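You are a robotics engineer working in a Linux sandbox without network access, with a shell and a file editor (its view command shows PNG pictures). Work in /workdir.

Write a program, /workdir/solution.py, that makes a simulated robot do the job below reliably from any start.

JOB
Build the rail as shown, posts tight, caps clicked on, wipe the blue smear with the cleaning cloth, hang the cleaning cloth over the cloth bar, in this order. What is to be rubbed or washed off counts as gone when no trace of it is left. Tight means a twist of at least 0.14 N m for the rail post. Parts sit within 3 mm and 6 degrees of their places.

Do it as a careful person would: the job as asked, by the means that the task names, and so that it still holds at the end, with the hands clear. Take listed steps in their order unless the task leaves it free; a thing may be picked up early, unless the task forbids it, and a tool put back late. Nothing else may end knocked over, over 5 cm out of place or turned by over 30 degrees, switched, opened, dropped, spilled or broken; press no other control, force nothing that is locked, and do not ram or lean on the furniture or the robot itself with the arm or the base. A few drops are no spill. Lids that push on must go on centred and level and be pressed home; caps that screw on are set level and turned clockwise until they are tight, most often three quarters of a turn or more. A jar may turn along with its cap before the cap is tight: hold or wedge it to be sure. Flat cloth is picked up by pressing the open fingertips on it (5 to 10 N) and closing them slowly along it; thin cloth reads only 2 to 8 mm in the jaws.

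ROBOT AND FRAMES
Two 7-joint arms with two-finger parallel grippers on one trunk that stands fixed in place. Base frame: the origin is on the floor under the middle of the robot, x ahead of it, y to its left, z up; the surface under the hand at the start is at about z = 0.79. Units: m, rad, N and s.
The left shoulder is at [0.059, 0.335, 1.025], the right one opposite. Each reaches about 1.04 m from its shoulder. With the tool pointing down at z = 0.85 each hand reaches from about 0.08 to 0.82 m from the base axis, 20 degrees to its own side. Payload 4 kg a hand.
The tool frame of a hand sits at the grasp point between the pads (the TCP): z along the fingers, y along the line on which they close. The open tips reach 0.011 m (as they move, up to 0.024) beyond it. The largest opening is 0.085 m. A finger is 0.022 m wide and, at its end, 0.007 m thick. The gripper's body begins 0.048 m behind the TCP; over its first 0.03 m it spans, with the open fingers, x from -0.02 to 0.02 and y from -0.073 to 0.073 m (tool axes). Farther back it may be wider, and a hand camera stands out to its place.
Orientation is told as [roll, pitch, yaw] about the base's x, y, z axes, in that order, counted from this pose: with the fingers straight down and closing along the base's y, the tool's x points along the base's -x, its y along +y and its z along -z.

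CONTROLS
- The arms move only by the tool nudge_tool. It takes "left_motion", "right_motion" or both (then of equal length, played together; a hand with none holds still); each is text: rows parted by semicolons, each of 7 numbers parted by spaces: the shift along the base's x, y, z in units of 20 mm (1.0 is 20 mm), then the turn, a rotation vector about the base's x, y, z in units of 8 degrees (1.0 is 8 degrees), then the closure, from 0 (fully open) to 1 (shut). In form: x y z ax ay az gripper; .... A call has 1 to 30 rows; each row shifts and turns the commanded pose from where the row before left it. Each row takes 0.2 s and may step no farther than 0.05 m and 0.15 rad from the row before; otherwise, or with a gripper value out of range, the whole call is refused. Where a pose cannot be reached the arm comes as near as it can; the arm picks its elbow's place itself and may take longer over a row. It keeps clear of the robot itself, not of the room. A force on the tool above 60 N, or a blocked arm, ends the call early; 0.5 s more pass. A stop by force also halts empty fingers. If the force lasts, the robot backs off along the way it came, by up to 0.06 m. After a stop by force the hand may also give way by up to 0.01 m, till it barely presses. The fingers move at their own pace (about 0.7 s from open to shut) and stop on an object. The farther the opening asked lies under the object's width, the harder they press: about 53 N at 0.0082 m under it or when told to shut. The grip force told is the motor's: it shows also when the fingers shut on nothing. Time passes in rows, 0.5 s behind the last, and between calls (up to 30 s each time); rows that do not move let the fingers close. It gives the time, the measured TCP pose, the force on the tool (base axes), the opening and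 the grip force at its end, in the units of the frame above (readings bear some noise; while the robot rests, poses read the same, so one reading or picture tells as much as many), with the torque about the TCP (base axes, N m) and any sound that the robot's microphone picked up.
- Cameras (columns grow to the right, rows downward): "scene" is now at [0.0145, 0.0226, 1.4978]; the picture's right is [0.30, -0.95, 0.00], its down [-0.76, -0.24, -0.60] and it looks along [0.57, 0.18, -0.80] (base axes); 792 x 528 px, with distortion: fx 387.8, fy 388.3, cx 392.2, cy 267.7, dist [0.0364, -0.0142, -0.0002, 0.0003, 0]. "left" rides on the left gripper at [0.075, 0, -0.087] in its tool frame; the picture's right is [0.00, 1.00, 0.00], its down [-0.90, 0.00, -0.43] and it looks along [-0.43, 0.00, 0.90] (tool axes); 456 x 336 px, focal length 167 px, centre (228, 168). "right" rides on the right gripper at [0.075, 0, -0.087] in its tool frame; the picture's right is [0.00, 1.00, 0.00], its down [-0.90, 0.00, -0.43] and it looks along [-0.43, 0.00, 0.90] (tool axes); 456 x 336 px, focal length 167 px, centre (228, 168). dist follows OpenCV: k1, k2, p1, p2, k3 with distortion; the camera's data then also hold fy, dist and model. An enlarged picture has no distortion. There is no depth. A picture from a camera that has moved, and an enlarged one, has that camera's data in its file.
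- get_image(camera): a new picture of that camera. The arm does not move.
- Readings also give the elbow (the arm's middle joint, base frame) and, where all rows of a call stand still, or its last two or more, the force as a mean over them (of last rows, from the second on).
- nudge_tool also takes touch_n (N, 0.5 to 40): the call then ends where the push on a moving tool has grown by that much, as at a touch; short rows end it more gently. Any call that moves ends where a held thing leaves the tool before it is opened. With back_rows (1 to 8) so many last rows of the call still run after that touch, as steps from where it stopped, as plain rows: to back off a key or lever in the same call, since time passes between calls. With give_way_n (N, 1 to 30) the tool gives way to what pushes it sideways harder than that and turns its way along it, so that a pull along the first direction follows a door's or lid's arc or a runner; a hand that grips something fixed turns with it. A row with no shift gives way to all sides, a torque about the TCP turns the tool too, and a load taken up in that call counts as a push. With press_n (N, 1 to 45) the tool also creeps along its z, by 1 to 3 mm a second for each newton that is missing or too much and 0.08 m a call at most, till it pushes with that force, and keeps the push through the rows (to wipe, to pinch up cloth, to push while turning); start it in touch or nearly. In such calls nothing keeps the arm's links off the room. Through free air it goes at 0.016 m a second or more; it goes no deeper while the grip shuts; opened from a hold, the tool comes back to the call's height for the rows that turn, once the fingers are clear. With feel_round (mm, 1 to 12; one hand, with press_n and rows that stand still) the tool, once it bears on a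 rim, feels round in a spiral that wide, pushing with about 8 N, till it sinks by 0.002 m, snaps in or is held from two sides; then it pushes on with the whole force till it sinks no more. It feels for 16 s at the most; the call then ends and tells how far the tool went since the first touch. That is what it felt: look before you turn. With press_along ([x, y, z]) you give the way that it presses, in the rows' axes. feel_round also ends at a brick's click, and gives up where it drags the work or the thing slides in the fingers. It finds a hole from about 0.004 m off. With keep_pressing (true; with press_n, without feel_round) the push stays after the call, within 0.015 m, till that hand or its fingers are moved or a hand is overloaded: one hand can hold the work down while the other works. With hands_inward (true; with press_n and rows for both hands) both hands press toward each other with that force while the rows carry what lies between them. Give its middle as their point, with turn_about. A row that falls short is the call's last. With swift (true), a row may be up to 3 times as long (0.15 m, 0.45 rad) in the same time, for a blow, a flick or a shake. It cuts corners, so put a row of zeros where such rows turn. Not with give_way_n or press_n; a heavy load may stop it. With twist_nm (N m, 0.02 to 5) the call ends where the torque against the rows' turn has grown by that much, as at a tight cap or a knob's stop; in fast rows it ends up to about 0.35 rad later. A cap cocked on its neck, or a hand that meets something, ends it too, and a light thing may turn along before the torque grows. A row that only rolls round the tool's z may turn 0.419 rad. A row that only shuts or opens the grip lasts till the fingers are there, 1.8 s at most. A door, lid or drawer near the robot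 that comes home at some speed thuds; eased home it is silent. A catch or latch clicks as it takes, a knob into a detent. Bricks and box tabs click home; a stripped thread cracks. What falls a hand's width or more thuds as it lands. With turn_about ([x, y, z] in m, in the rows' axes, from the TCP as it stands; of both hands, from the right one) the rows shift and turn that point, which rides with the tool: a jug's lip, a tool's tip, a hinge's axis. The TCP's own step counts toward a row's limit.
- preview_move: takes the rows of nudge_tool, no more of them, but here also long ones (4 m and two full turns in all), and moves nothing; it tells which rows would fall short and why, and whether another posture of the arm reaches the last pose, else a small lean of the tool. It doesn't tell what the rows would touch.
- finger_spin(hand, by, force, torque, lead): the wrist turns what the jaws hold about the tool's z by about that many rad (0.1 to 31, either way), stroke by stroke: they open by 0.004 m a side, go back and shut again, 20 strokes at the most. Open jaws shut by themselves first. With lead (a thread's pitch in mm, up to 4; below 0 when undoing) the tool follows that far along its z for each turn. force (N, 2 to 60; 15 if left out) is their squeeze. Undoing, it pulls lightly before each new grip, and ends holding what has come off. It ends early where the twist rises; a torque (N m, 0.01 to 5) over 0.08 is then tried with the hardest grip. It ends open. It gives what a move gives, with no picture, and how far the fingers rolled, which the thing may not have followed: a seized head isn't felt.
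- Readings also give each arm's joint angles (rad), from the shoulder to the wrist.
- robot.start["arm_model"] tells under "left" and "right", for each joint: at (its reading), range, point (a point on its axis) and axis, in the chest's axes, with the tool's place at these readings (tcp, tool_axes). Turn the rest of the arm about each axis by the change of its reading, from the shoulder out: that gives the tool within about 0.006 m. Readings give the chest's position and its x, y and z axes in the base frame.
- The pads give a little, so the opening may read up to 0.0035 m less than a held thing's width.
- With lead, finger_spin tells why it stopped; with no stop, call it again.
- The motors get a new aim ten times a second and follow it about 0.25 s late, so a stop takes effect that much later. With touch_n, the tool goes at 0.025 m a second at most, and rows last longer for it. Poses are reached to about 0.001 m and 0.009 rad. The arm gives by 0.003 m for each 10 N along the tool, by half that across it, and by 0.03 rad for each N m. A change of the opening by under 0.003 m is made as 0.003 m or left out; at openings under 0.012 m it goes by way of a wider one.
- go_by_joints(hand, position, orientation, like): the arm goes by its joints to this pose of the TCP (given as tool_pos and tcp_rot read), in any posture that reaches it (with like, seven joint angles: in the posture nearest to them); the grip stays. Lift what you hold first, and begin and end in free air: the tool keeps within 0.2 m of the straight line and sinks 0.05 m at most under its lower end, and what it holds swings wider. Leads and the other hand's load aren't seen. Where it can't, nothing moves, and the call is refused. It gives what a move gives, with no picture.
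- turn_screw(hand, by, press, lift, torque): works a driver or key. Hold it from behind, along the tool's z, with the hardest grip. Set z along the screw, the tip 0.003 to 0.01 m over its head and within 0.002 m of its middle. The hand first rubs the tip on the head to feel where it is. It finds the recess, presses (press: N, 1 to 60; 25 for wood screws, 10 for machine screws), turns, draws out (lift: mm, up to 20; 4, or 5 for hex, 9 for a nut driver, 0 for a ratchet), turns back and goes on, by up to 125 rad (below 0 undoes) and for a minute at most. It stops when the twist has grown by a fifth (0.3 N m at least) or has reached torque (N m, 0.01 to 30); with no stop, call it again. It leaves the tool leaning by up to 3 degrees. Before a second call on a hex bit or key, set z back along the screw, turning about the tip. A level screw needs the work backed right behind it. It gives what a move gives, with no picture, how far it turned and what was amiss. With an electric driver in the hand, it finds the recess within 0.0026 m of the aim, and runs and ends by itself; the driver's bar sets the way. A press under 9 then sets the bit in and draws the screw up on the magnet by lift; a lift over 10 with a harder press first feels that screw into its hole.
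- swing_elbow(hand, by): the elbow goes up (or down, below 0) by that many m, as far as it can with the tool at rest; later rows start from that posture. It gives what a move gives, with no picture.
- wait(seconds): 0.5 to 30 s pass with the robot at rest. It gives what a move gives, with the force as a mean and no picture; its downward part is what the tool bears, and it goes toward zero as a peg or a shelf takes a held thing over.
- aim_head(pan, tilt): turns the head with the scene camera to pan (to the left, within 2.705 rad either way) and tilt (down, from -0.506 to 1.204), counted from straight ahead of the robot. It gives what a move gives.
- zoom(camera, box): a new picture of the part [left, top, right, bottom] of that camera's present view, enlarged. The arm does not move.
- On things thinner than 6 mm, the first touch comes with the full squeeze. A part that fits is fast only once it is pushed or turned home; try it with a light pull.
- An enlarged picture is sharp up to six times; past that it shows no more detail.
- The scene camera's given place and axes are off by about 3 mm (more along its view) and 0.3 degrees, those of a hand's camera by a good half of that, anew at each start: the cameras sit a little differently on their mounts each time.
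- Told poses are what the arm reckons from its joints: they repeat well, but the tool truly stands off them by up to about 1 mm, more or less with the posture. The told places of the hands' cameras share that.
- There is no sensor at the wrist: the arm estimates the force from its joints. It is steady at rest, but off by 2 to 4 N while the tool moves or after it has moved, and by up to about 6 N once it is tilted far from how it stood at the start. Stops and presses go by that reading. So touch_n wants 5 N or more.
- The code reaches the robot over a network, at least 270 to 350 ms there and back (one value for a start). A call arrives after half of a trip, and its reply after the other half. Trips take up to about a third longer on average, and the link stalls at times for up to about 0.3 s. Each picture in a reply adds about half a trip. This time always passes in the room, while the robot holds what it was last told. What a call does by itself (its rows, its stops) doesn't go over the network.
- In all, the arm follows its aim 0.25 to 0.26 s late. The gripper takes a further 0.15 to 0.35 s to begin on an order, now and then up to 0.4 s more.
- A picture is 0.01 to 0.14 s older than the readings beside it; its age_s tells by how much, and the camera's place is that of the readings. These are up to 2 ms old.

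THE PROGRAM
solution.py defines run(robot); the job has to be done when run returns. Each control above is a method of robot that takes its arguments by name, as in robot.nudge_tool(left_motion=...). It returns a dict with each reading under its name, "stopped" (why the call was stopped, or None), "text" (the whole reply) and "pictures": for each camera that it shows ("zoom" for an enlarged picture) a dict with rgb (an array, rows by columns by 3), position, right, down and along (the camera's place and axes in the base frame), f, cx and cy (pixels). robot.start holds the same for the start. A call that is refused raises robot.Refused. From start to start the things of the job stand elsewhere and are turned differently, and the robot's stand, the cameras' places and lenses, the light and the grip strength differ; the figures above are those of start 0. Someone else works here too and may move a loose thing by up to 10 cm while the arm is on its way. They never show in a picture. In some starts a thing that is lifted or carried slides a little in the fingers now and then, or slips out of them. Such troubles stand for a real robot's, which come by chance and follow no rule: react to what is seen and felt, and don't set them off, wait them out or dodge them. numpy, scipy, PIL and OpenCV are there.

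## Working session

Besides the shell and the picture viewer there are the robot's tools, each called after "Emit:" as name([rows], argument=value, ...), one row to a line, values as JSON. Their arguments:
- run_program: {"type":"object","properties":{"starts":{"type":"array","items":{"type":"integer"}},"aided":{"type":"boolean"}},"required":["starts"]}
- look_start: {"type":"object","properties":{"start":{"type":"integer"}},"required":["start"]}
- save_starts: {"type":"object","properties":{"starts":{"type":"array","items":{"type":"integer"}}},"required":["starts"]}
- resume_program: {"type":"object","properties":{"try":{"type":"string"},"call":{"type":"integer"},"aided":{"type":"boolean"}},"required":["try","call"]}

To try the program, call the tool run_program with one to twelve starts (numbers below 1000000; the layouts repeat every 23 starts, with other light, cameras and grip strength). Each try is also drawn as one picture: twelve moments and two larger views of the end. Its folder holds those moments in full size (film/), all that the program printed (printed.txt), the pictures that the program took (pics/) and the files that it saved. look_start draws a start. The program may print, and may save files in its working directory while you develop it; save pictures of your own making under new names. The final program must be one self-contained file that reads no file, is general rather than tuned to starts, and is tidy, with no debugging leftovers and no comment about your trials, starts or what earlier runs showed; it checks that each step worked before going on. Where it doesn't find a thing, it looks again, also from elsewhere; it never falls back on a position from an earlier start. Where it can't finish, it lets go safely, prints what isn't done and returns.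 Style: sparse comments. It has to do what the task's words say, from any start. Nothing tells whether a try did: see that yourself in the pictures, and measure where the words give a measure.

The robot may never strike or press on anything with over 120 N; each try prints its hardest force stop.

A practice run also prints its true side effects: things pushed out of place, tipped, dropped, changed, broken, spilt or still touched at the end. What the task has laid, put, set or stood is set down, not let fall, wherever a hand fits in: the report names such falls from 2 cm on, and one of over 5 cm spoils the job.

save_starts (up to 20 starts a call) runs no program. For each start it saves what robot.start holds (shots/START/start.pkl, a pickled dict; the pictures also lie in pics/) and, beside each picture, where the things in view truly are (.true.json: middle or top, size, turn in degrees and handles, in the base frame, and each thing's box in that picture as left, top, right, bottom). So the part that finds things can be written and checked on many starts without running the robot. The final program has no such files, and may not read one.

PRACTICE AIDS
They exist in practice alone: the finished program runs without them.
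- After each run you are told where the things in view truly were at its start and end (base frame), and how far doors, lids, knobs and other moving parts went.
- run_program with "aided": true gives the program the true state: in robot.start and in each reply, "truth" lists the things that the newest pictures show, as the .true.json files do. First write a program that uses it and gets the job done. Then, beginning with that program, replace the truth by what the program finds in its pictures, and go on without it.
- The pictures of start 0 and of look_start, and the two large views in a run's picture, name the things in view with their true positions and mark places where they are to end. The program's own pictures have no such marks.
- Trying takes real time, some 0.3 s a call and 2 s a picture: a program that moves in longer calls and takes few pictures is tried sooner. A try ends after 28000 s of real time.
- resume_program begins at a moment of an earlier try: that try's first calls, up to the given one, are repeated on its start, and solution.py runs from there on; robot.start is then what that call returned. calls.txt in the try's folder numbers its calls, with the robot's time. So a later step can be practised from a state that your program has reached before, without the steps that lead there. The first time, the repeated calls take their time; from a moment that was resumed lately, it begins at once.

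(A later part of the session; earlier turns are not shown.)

View /tmp/m.png

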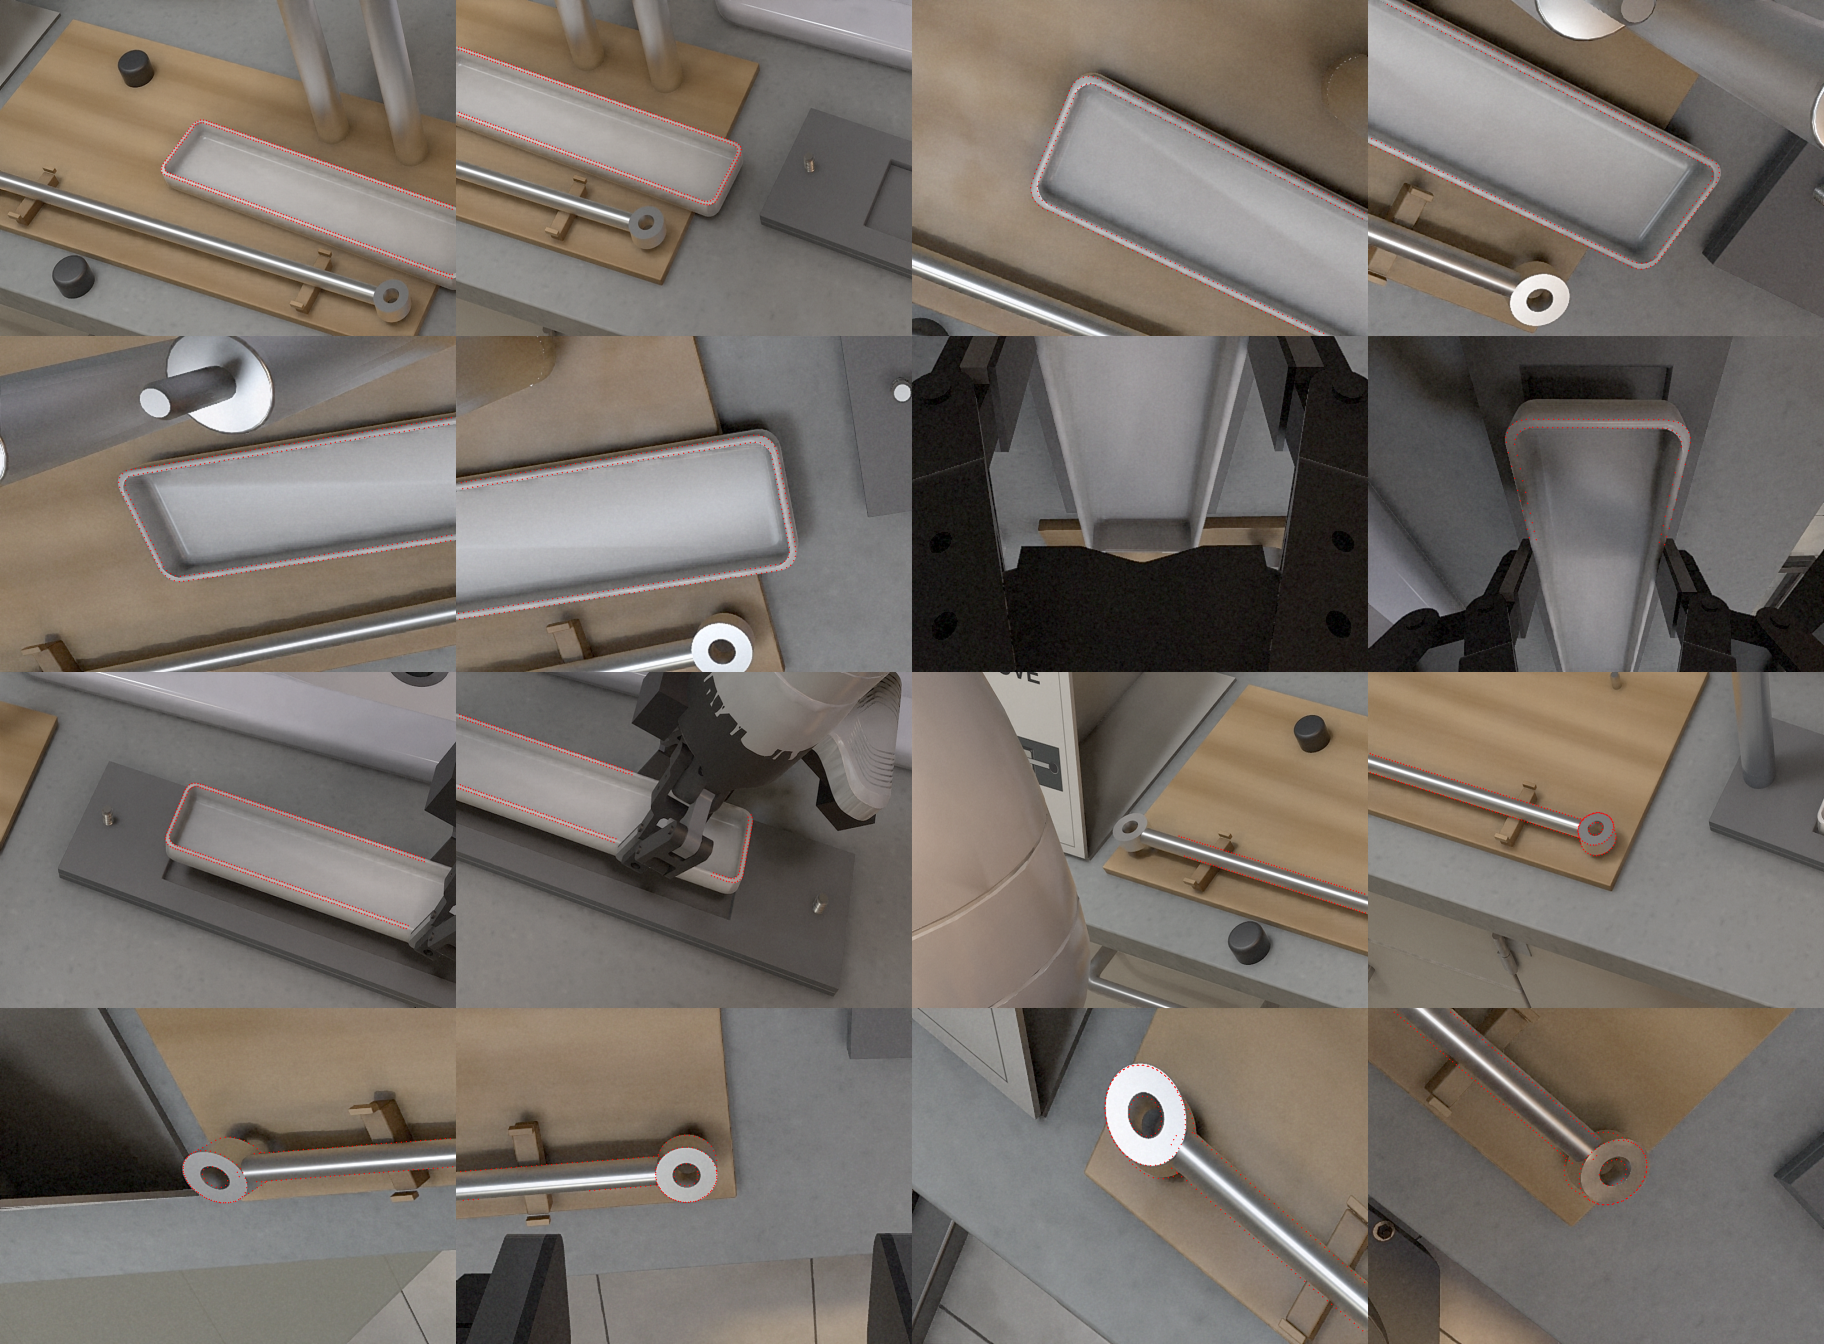

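```bash
cd /workdir && ls && wc -l src/* && cat mk && cat dev.py
```

```text
dev.py
exp.py
lg
lib0.py
mk
mont.py
off.py
pics
runs
shots
solution.py
src
start0
t1.py
t2.py
t3.py
tr.py
  252 src/1_geometry.py
  172 src/2_vision.py
  132 src/3_search.py
  183 src/4_robot.py
  183 src/5_planning.py
  250 src/6_place.py
  195 src/7_build.py
   27 src/9_main.py
 1394 total
#!/bin/bash
cd /workdir; cat src/[1-9]*.py "$@" > solution.py; python3 -m pyflakes solution.py 2>/dev/null | grep -v "redefinition\|imported but"; python3 -c "compile(open('solution.py').read(),'s','exec')"; wc -l solution.py


# ================================================================ DEV HARNESS
import pickle, time, traceback, sys, functools
np.set_printoptions(precision=4, suppress=True, linewidth=200)
_LOG = open('log.txt', 'w'); _G = {'n': 0, 'calls': 0, 'depth': 0}; _FITS = []; _VIEWS = []
def log(*a): print(f"[{_G['calls']} {_G['rig'].state['time'] if 'rig' in _G else 0:.0f}s]" + ' ' * _G['depth'], *a, file=_LOG, flush=True)
def ps(p): return 'None' if p is None else f"({p[0,3]*1000:.1f} {p[1,3]*1000:.1f} {p[2,3]*1000:.1f} yaw {np.degrees(heading(p[:3,0])):.1f} tilt {np.degrees(angle_between(p[:3,2],Z)):.1f})"
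def _short(a):
    if isinstance(a, np.ndarray) and a.shape == (4, 4): return ps(a)
    if isinstance(a, Part): return a.shape.name
    if isinstance(a, Shape): return a.name
    if isinstance(a, Fit): return f"{ps(a.pose)} q={a.quality:.2f}"
    if isinstance(a, (float, np.floating)): return f"{a:.4f}"
    if isinstance(a, (str, int, bool, np.bool_)) or a is None: return str(a)
    if isinstance(a, np.ndarray) and a.size < 10: return str(a).replace('\n', '')
    if isinstance(a, (tuple, list)) and len(a) < 7: return '[' + ' '.join(_short(x) for x in a) + ']'
    return '.'
def _trace(owner, name):
    f = owner[name] if isinstance(owner, dict) else getattr(owner, name)
    @functools.wraps(f)
    def g(*a, **k):
        log(name, *[x for x in map(_short, a) if x != '.']); _G['depth'] += 1; t = time.process_time()
        try:
            r = f(*a, **k)
            if r is not None: log('->', _short(r), f'cpu {time.process_time()-t:.1f}')
            return r
        finally: _G['depth'] -= 1
    if isinstance(owner, dict): owner[name] = g
    else: setattr(owner, name, g)
def _vid(v):
    if not hasattr(v, 'n'):
        v.n = len(_VIEWS); _VIEWS.append((cv2.imencode('.png', v.rgb)[1], v.told, v.f, v.centre, [(s.pose, s.half, s.is_round) for s in v.blockers]))
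    return v.n, v.correction.copy()
_fit = fit
def fit(shape, pose, views, spread, about=None, blockers=(), **k):
    r = _fit(shape, pose, views, spread, about, blockers, **k); who = sys._getframe(1).f_code.co_name
    if who not in ('candidates', '<genexpr>', '<listcomp>', '<lambda>') and not (who == 'recognise' and shape is CAP):
        _FITS.append(dict(who=who, shape=shape.name, nsolids=len(shape.solids), pose=pose, views=[_vid(v) for v in views], spread=spread, about=about, blockers=[(s.pose, s.half, s.is_round) for s in blockers], out=r.pose, q=r.quality))
        log(f'fit#{len(_FITS)-1} {who} {shape.name} v{len(views)} {ps(r.pose)} d={np.round((r.pose-pose)[:3,3]*1000,1)} q={r.quality:.2f}')
    return r
_recognise = recognise
def recognise(shape, guess, views, blockers=()):
    r = _recognise(shape, guess, views, blockers)
    if shape is CAP:
        _FITS.append(dict(who='recognise', shape=shape.name, nsolids=1, pose=guess, views=[_vid(v) for v in views], spread=None, about=None, blockers=[(s.pose, s.half, s.is_round) for s in blockers], out=r.pose, q=r.quality))
        log(f'fit#{len(_FITS)-1} recognise {shape.name} v{len(views)} {ps(r.pose)} q={r.quality:.2f}')
    return r
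_call = Rig.call
def _logged(self, name, **k):
    _G['rig'] = self; r = _call(self, name, **k); _G['calls'] += 1
    if name not in ('zoom', 'get_image'):
        ex = [l for l in r['text'].split('\n') if l and not l.startswith(('left_', 'right_', 'chest', 'head', 'time', 'left joints allow', 'right joints allow', 'truth'))]
        h = k.get('hand') or ('left' if 'left_motion' in k else 'right'); H = self.hands[h]
        log(f"~ {name[:5]} {h[0]} {ps(H.pose)} F{H.reading('ft_force')} w{H.opening:.4f} g{H.reading('grasp_force')} q{np.round(H.reading('joint angles'),1)}", {a: b for a, b in k.items() if 'motion' not in a} or '')
        for l in ex: log('!', l[:150])
    return r
Rig.call = _logged
def _init(self, *a): Exception.__init__(self, *a); log('SETBACK', *a)
Setback.__init__ = _init
for _n in ('survey', 'inspect', 'locate', 'candidates', 'park'): _trace(Workplace, _n)
for _n in ('pick', 'insert', 'set_down', 'let_go', 'tighten', 'click', 'recover', 'misfit', 'height_over_seat'): _trace(Builder, _n)
for _n in ('plan_grip', 'fit_camera'): _trace(globals(), _n)
_run = run
def run(robot):
    try: (globals().get('dev_run') or _run)(robot); log('FINISHED')
    except Exception: log('CRASH', traceback.format_exc())
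    finally: pickle.dump((_VIEWS, _FITS), open('fits.pkl', 'wb'))
```

```bash
cd /workdir && cat src/1_geometry.py src/2_vision.py
```

```text
"""Build the cloth rail, wipe the blue smear and hang the cloth over the bar."""
import itertools
from collections import namedtuple
from contextlib import suppress
from dataclasses import dataclass
from functools import lru_cache

import cv2
import numpy as np
from scipy import fft, ndimage
from scipy.spatial.transform import Rotation

X, Y, Z = np.eye(3)
TOOL_DOWN = np.diag([-1.0, 1.0, -1.0])

SHOULDER = {"left": np.array([0.059, 0.335, 1.025]), "right": np.array([0.059, -0.335, 1.025])}
UPPER_ARM, FOREARM, WRIST = 0.4208, 0.3143, 0.3095
FULL_OPENING = 0.085

COUNTER, BASIN_DECK = 0.79, 0.794
BOARD_THICK, FOOT_THICK, RECESS_FLOOR = 0.008, 0.014, 0.008
STUD_X, STUD_TOP, THREAD_LENGTH, THREAD_PITCH = 0.186, 0.028, 0.005, 1.25
POST_RADIUS, POST_BODY, POST_LENGTH, PIN_RADIUS = 0.0125, 0.18, 0.203, 0.0035
BAR_RADIUS, EYE_RADIUS, CAP_RADIUS, CAP_HEIGHT = 0.006, 0.0125, 0.0123, 0.0168
TRAY_WIDTH, TRAY_HEIGHT = 0.054, 0.018


# ---------------------------------------------------------------- geometry

def unit(v):
    return v / np.maximum(np.linalg.norm(v, axis=-1, keepdims=True), 1e-12)


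def turn(vector):
    return Rotation.from_rotvec(vector).as_matrix()


def rotvec(matrix):
    return Rotation.from_matrix(matrix).as_rotvec()


def frame(position=(0, 0, 0), axes=np.eye(3)):
    pose = np.eye(4)
    pose[:3, :3], pose[:3, 3] = axes, position
    return pose


def inverse(pose):
    return frame(-pose[:3, :3].T @ pose[:3, 3], pose[:3, :3].T)


def apply(pose, points):
    return np.asarray(points) @ pose[:3, :3].T + pose[:3, 3]


def shifted(pose, by):
    return frame(pose[:3, 3] + by, pose[:3, :3])


def at_height(point, z):
    return np.array([point[0], point[1], z])


def apart(a, b):
    """Level distance between two points."""
    return float(np.hypot(a[0] - b[0], a[1] - b[1]))


def heading(v):
    return float(np.arctan2(v[1], v[0]))


def level(angle):
    return np.array([np.cos(angle), np.sin(angle), 0.0])


def angle_between(a, b):
    return float(np.arctan2(np.linalg.norm(np.cross(a, b)), a @ b))


def swing(a, b):
    """Rotation vector of the shortest turn from a to b."""
    return unit(np.cross(a, b)) * angle_between(a, b)


def wrap(angle):
    return (angle + np.pi) % (2 * np.pi) - np.pi


def circle(radius, z=0.0, x=0.0, count=48):
    a = np.arange(count) * 2 * np.pi / count
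    return np.column_stack([x + radius * np.cos(a), radius * np.sin(a), np.full(count, z)])


def rectangle(length, width, z, corner=0.0):
    points = []
    for k, (sx, sy) in enumerate([(1, 1), (-1, 1), (-1, -1), (1, -1)]):
        centre = np.array([sx * (length / 2 - corner), sy * (width / 2 - corner), z])
        points += [centre + corner * level((k + s) * np.pi / 2) for s in np.linspace(0, 1, 6 if corner else 1)]
    return np.array(points)


class Solid:
    """A box, or a cylinder about its own z."""

    def __init__(self, pose, half, is_round=False):
        self.pose, self.half, self.is_round = pose, np.asarray(half, float), is_round

    def moved(self, pose):
        return Solid(pose @ self.pose, self.half, self.is_round)

    def local(self, points):
        return (points - self.pose[:3, 3]) @ self.pose[:3, :3]

    def distance(self, points):
        q = np.abs(self.local(points))
        if self.is_round:
            q[..., 0], q[..., 1] = np.hypot(q[..., 0], q[..., 1]), 0
        q -= self.half
        outside = np.maximum(q, 0)
        inside = np.minimum(np.maximum(np.maximum(q[..., 0], q[..., 1]), q[..., 2]), 0)
        return np.sqrt(np.einsum("...i,...i", outside, outside)) + inside

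    def hides(self, eye, points, grow=0.0):
        origin, half = self.local(eye), self.half + grow
        ray = self.local(points) - origin + 1e-12
        a, b = (-half - origin) / ray, (half - origin) / ray
        enter, leave = np.minimum(a, b).max(-1), np.maximum(a, b).min(-1)
        if self.is_round:
            square = ray[..., 0] ** 2 + ray[..., 1] ** 2
            middle = -(ray[..., :2] @ origin[:2]) / square
            root = np.sqrt(np.maximum(middle ** 2 - (origin[:2] @ origin[:2] - half[0] ** 2) / square, 0))
            enter, leave = np.maximum(enter, middle - root), np.minimum(leave, middle + root)
        return (enter < leave) & (leave > 0) & (enter < 1)

    def corners(self):
        if self.is_round:
            return apply(self.pose, np.vstack([circle(self.half[0], s * self.half[2]) for s in (-1, 1)]))
        return apply(self.pose, np.array(list(itertools.product((-1, 1), repeat=3))) * self.half)

    def surface(self, spacing):
        axes = [np.linspace(-h, h, int(2 * h / spacing) + 2) for h in self.half]
        if self.is_round:
            count = max(6, int(2 * np.pi * self.half[0] / spacing))
            return apply(self.pose, np.vstack([circle(self.half[0], z, count=count) for z in axes[2]]))
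        grid = np.stack(np.meshgrid(*axes), -1).reshape(-1, 3)
        return apply(self.pose, grid[(np.abs(grid) > self.half - 1e-9).any(1)])


def box(x, y, z):
    low, high = np.array([x, y, z], float).T
    return Solid(frame((low + high) / 2), np.abs(high - low) / 2)


def slab(length, width, low, high):
    return box((-length / 2, length / 2), (-width / 2, width / 2), (low, high))


def rod(a, b, radius):
    a, b = np.asarray(a, float), np.asarray(b, float)
    return Solid(frame((a + b) / 2, turn(swing(Z, unit(b - a)))), (radius, radius, np.linalg.norm(b - a) / 2), True)


class Shape:
    """How a thing looks: its solids, rims as (loop, side it is seen from), and sights as (point, radius) to zoom on."""

    def __init__(self, name, solids, rims, sights, hulls=None):
        self.name, self.solids, self.rims, self.sights = name, solids, rims, sights
        self.hulls = [s.corners() for s in solids] if hulls is None else hulls
        self.corners = np.vstack([s.corners() for s in solids])
        self.middle = solids[0].pose[:3, 3]

    def at(self, pose):
        return [s.moved(pose) for s in self.solids]

    def joined(self, other, pose):
        rims = [(apply(pose, loop), side) for loop, side in other.rims]
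        hulls = [apply(pose, hull) for hull in other.hulls]
        return Shape(self.name, self.solids + other.at(pose), self.rims + rims, self.sights, self.hulls + hulls)


# ---------------------------------------------------------------- models of the things and of the hand

STUDS = (-STUD_X, STUD_X)
FOOT = Shape("rail foot",
             [slab(0.412, 0.096, 0, FOOT_THICK)] + [rod((x, 0, FOOT_THICK), (x, 0, STUD_TOP), 0.004) for x in STUDS],
             [(rectangle(0.412, 0.096, FOOT_THICK), 1), (rectangle(0.264, 0.058, FOOT_THICK), 1)],
             [((x, 0, FOOT_THICK), 0.09) for x in (-0.14, 0.14)])
TRAY = Shape("drip tray", [slab(0.26, TRAY_WIDTH, 0, TRAY_HEIGHT)],
             [(rectangle(0.26, TRAY_WIDTH, TRAY_HEIGHT, 0.008), 1), (rectangle(0.255, 0.049, TRAY_HEIGHT, 0.006), 1)],
             [((x, 0, 0.01), 0.065) for x in (-0.09, 0.09)], hulls=[])
POST = Shape("rail post", [rod(0 * Z, POST_BODY * Z, POST_RADIUS), rod(POST_BODY * Z, POST_LENGTH * Z, PIN_RADIUS)],
             [(circle(POST_RADIUS, POST_BODY), 1), (circle(PIN_RADIUS, POST_LENGTH), 1), (circle(POST_RADIUS), -1)],
             [(0.025 * Z, 0.045), (0.18 * Z, 0.035)])
BAR = Shape("cloth bar",
            [rod(-0.176 * X, 0.176 * X, BAR_RADIUS)] + [rod((x, 0, -0.006), (x, 0, 0.006), EYE_RADIUS) for x in STUDS],
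            [(circle(r, side * 0.006, x), side) for r in (EYE_RADIUS, 0.005) for side in (-1, 1) for x in STUDS],
            [(x * X, 0.04) for x in STUDS])
CAP = Shape("end cap", [rod(-CAP_HEIGHT / 2 * Z, CAP_HEIGHT / 2 * Z, CAP_RADIUS)],
            [], [(0 * Z, 0.035)],
            [np.vstack([circle(CAP_RADIUS, -CAP_HEIGHT / 2)]
                       + [circle(0.01 + 0.0023 * np.cos(a), 0.0061 + 0.0023 * np.sin(a))
                          for a in np.linspace(0, np.pi / 2, 4)])])
CAP_HOLE = Shape("cap's hole", CAP.solids, [(circle(0.0053, -CAP_HEIGHT / 2), -1)], [], hulls=[])
BOARD = Shape("parts board", [slab(0.41, 0.19, 0, BOARD_THICK)], [(rectangle(0.41, 0.19, BOARD_THICK), 1)],
              [(x * X, 0.13) for x in (-0.11, 0.11)])

# What stands on and round the board, in its frame: pegs, cradles, the leaflet and the toiletries behind.
PEGS = ((0.14, 0.058, 0), (0.07, 0.058, 0))
BOARD_FITTINGS = ([rod(peg, at_height(peg, 0.022), 0.005) for peg in PEGS]
                  + [box((x - 0.006, x + 0.006), (-0.091, -0.049), (0, 0.022)) for x in (-0.115, 0.115)]
                  + [box((-0.66, -0.212), (-0.115, 0.09), (0, 0.268)), box((-0.7, -0.06), (0.155, 0.33), (0, 0.05)),
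                     box((-0.7, -0.06), (0.33, 0.6), (0, 0.3))])

# The furniture, from the middle of the basin: counter top, rims, tap, walls and cabinet.
BASIN_OUTLINE = rectangle(0.478, 0.817, 0.02)
COUNTER_TOP = box((-0.503, 0.245), (-0.166, 1.3), (-0.3, 0))
FURNITURE = [COUNTER_TOP, slab(0.478, 0.817, 0, BASIN_DECK - COUNTER),
             box((-0.239, -0.187), (-0.408, 0.408), (0, 0.026)), box((0.12, 0.239), (-0.408, 0.408), (0, 0.026)),
             box((-0.239, 0.239), (0.36, 0.408), (0, 0.026)), box((-0.239, 0.239), (-0.408, -0.34), (0, 0.026)),
             box((0.02, 0.239), (0.05, 0.12), (0, 0.2)), box((0.2, 0.5), (-0.5, 1.3), (0, 1.2)),
             box((-0.8, 0.3), (-0.7, -0.415), (-0.8, 1.2))]


def tip_reach(opening):
    """How far the fingertips stand beyond the TCP."""
    return float(np.sqrt(0.0571 ** 2 - (opening / 2 - 0.006) ** 2)) - 0.0331


def finger_solids(opening):
    tip, inner = tip_reach(opening), opening / 2
    return [box((-0.011, 0.011), (s * inner, s * (inner + thick)), (tip - 0.038, tip - back))
            for s in (-1, 1) for thick, back in ((0.007, 0), (0.014, 0.008))]


def hand_solids(opening):
    tip, inner = tip_reach(opening), opening / 2
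    links = [box((-0.018, 0.018), (s * inner / 2, s * outer), (-0.095, front)) for s in (-1, 1)
             for outer, front in ((inner + 0.033, tip - 0.04), (0.05 + inner / 2, -0.05))]
    return links + [box((-0.02, 0.02), (-0.04, 0.04), (-0.1, -0.048)), rod(-0.095 * Z, -0.26 * Z, 0.039),
                    box((-0.056, -0.03), (-0.022, 0.022), (-0.118, -0.08)),
                    box((0.03, 0.078), (-0.047, 0.047), (-0.165, -0.14)), rod(-0.255 * Z, -0.36 * Z, 0.065)]


CAMERA_BLOCK = box((0.05, 0.098), (-0.014, 0.014), (-0.12, -0.078))


@lru_cache(maxsize=None)
def hand_points(opening):
    """Points on the hand's surface, in tool axes."""
    return np.vstack([s.surface(0.006) for s in finger_solids(opening)]
                     + [s.surface(0.016) for s in hand_solids(opening) + [CAMERA_BLOCK]])


# ---------------------------------------------------------------- pictures and model fitting

Fit = namedtuple("Fit", "pose quality evidence")


class View:
    """An undistorted picture with its camera, and the parts of the robot that may block it."""

    def __init__(self, picture, correction, blockers):
        self.rgb, self.blockers, self.correction = picture["rgb"], blockers, correction
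        axes = np.column_stack([picture[k] for k in ("right", "down", "along")])
        self.told = frame(picture["position"], turn(rotvec(axes)))
        self.f = np.array([picture["f"], picture.get("fy", picture["f"])])
        self.centre = np.array([picture["cx"], picture["cy"]]) - 0.5
        self.tone = cv2.GaussianBlur(np.sqrt(self.rgb.astype(np.float32) + 4), (0, 0), 0.9)

    @property
    def pose(self):
        return self.told @ self.correction

    @property
    def eye(self):
        return self.pose[:3, 3]

    def project(self, points):
        local = apply(inverse(self.pose), points)
        return self.centre + self.f * local[..., :2] / np.maximum(local[..., 2:], 1e-3)

    def shows(self, points, blockers=()):
        uv = self.project(points)
        seen = ((uv > 2) & (uv < np.array(self.rgb.shape[1::-1]) - 3)).all(-1)
        for solids, grow in ((self.blockers, 0.003), (blockers, 0.0)):
            for solid in solids:
                seen[seen] = ~solid.hides(self.eye, points[seen], grow)
        return seen

    def read(self, image, points):
        return lookup(image, self.project(points))


def lookup(image, uv):
    return cv2.remap(image, uv.astype(np.float32), None, cv2.INTER_LINEAR, borderMode=cv2.BORDER_REPLICATE)


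def outline(shape, pose, view, blockers=(), spacing=5.0):
    """Points on the edges of a shape that the view should show, and their normals in the picture."""
    loops = [apply(pose, loop) for loop, side in shape.rims
             if side * unit(view.eye - apply(pose, loop[0])) @ pose[:3, 2] > 0.15]
    for cloud in shape.hulls:
        cloud = apply(pose, cloud)
        loops.append(cloud[cv2.convexHull(view.project(cloud).astype(np.float32), returnPoints=False)[:, 0]])
    points, normals = [np.zeros((0, 3))], [np.zeros((0, 2))]
    for loop in loops:
        loop = np.vstack([loop, loop[:1]])
        steps = np.diff(view.project(loop), axis=0)
        run = np.concatenate([[0], np.cumsum(np.minimum(np.linalg.norm(steps, axis=1), 1500))])
        at = np.arange(spacing / 2, run[-1], spacing)
        points.append(np.column_stack([np.interp(at, run, loop[:, k]) for k in range(3)]))
        normals.append(unit(steps[np.searchsorted(run, at) - 1])[:, ::-1] * (1, -1))
    points, normals = np.vstack(points), np.vstack(normals)
    seen = view.shows(points, blockers)
    for solid in shape.at(pose) if len(shape.solids) > 1 else ():
        seen &= ~solid.hides(view.eye, points, -0.0004)
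    return points[seen], normals[seen]


class Edges:
    """The picture's edges that lie within reach of a shape's outline; offsets are metres at the shape."""

    def __init__(self, shape, pose, view, reach, blockers=()):
        self.points, normals = outline(shape, pose, view, blockers)
        self.local = apply(inverse(view.pose), self.points)
        self.pixel = self.local[:, 2] / view.f[0]
        self.slope = np.column_stack([normals, -(normals * self.local[:, :2]).sum(1) / self.local[:, 2]])
        self.gradient = self.slope @ view.pose[:3, :3].T
        self.offsets = self.strength = np.zeros((0, 6))
        if not len(self.points):
            return
        half = int(np.clip(reach / np.median(self.pixel), 6, 70))
        across = np.arange(-half - 2, half + 3)
        uv = view.project(self.points)[:, None] + across[:, None] * normals[:, None]
        along = normals[:, None, ::-1] * (1, -1)
        profile = sum(lookup(view.tone, uv + k * along) for k in (-2.5, -1.25, 0, 1.25, 2.5))
        step = np.linalg.norm(profile[:, 2:] - profile[:, :-2], axis=2)
        before, peak, after = step[:, :-2], step[:, 1:-1], step[:, 2:]
        floor = 3.5 * np.percentile(step, 30) + 0.15
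        strength = np.where((peak > before) & (peak >= after), peak ** 2 / (peak ** 2 + floor ** 2), 0)
        strength *= np.sqrt(peak / (ndimage.maximum_filter1d(peak, 9, axis=1) + 1e-6))
        place = across[2:-2] + 0.5 * (before - after) / np.minimum(before - 2 * peak + after, -1e-6)
        best = np.argsort(-strength, axis=1)[:, :6]
        self.strength = np.take_along_axis(strength, best, 1)
        self.offsets = np.clip(np.take_along_axis(place, best, 1), -99, 99) * self.pixel[:, None]

    def jacobian(self, about):
        """Change of the offsets with a shift and turn of the shape in the given frame."""
        axes = about[:3, :3]
        return np.hstack([self.gradient @ axes, np.cross(self.points - about[:3, 3], self.gradient) @ axes])


def solve(jacobian, edges, spread, so_far, explore):
    """The change of the unknowns that lays most of the outline on edges, and how well each point then lies on one."""
    offsets = np.vstack([e.offsets for e in edges]).astype(np.float32)
    strength = np.vstack([e.strength for e in edges]).astype(np.float32)
    fine = np.maximum(1.1 * np.concatenate([e.pixel for e in edges]), 0.0004)[:, None].astype(np.float32)
    change = np.zeros(len(spread))
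    if explore:
        rng = np.random.default_rng(0)
        some = rng.permutation(len(offsets))[:240]
        root = np.diag(spread * explore)
        for width in (3.0, 2.5, 2.0, 2.0, 1.5, 1.5):
            trials = change + rng.standard_normal((400, len(spread))) @ root.T
            trials[0] = change
            moved = (trials @ jacobian[some].T).astype(np.float32)
            miss = (offsets[some].T[:, None] - moved) / (width * fine[some, 0])
            score = (strength[some].T[:, None] / (1 + miss * miss)).max(0).mean(1)
            score -= 0.002 * (((trials + so_far) / spread) ** 2).sum(1)
            elite = trials[np.argsort(-score)[:25]]
            change = elite[:3].mean(0)
            root = np.linalg.cholesky((elite - change).T @ (elite - change) / 25 + np.diag((0.02 * spread) ** 2))
    for width in (2.0, 1.5, 1.2, 1.0, 1.0, 1.0):
        miss = offsets - (jacobian @ change)[:, None]
        match = strength * np.exp(-0.5 * (miss / (width * fine)) ** 2)
        best = match.argmax(1)[:, None]
        weight = match.max(1) / (3 * fine[:, 0]) ** 2
        pull = jacobian.T @ (weight * np.take_along_axis(miss, best, 1)[:, 0]) - (change + so_far) / spread ** 2
        change = change + np.linalg.solve(jacobian.T * weight @ jacobian + np.diag(spread ** -2.0), pull)
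    return change, match.max(1)


def fit(shape, pose, views, spread, about=None, blockers=(), rounds=(1.0, 0.3, 0)):
    """Refine a pose on the views' edges. spread: its doubt in x, y, z and about them, in the frame `about`."""
    about = frame(apply(pose, shape.middle)) if about is None else about
    spread, so_far = np.maximum(spread, 1e-5), np.zeros(6)
    size = np.linalg.norm(apply(pose, shape.corners) - about[:3, 3], axis=1).max()
    for explore in rounds:
        reach = 0.002 + 2 * explore * np.hypot(spread[:3].max(), size * spread[3:].max())
        edges = [Edges(shape, pose, view, reach, blockers) for view in views]
        if sum(len(e.points) for e in edges) < 15:
            return Fit(pose, 0.0, 0.0)
        change, match = solve(np.vstack([e.jacobian(about) for e in edges]), edges, spread, so_far, explore)
        moved = about @ frame(change[:3], turn(change[3:]))
        pose, about = moved @ inverse(about) @ pose, frame(moved[:3, 3], about[:3, :3])
        so_far += change
    # The quality is that of the worst-supported axis, so a long thing can't pass on its long edges alone.
    bearing = (np.vstack([e.gradient for e in edges]) @ pose[:3, :3]) ** 2
    quality = ((match @ bearing + 5 * match.mean()) / (bearing.sum(0) + 5)).min()
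    return Fit(pose, float(quality), float((match - 0.3).sum()))


def fit_camera(things, views, spread, loose=False):
    """Correct the camera that took the views, in place; with loose, the things' places are fitted along."""
    poses = [pose for _, pose in things]
    spread = np.concatenate([spread] + [np.array([0.004, 0.004, 0.02]) * (1 if loose else 0.03)] * len(things))
    so_far = np.zeros(len(spread))
    for explore in (1.0, 0.4, 0, 0):
        edges, rows = [], []
        for view, k in itertools.product(views, range(len(things))):
            others = [s for j, (shape, _) in enumerate(things) if j != k for s in shape.at(poses[j])]
            found = Edges(things[k][0], poses[k], view, 0.003 + 4 * explore * spread[0], others)
            row = np.zeros((len(found.points), len(spread)))
            row[:, :3], row[:, 3:6] = -found.slope, -np.cross(found.local, found.slope)
            row[:, 6 + 3 * k:9 + 3 * k] = found.jacobian(frame(poses[k][:3, 3]))[:, [0, 1, 5]]
            edges.append(found)
            rows.append(row)
        change, match = solve(np.vstack(rows), edges, spread, so_far, explore)
        views[0].correction[:] = views[0].correction @ frame(change[:3], turn(change[3:6]))
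        poses = [frame(pose[:3, 3] + (dx, dy, 0), turn(angle * Z) @ pose[:3, :3])
                 for pose, (dx, dy, angle) in zip(poses, change[6:].reshape(-1, 3))]
        so_far += change
    return poses, float(match.mean())
```

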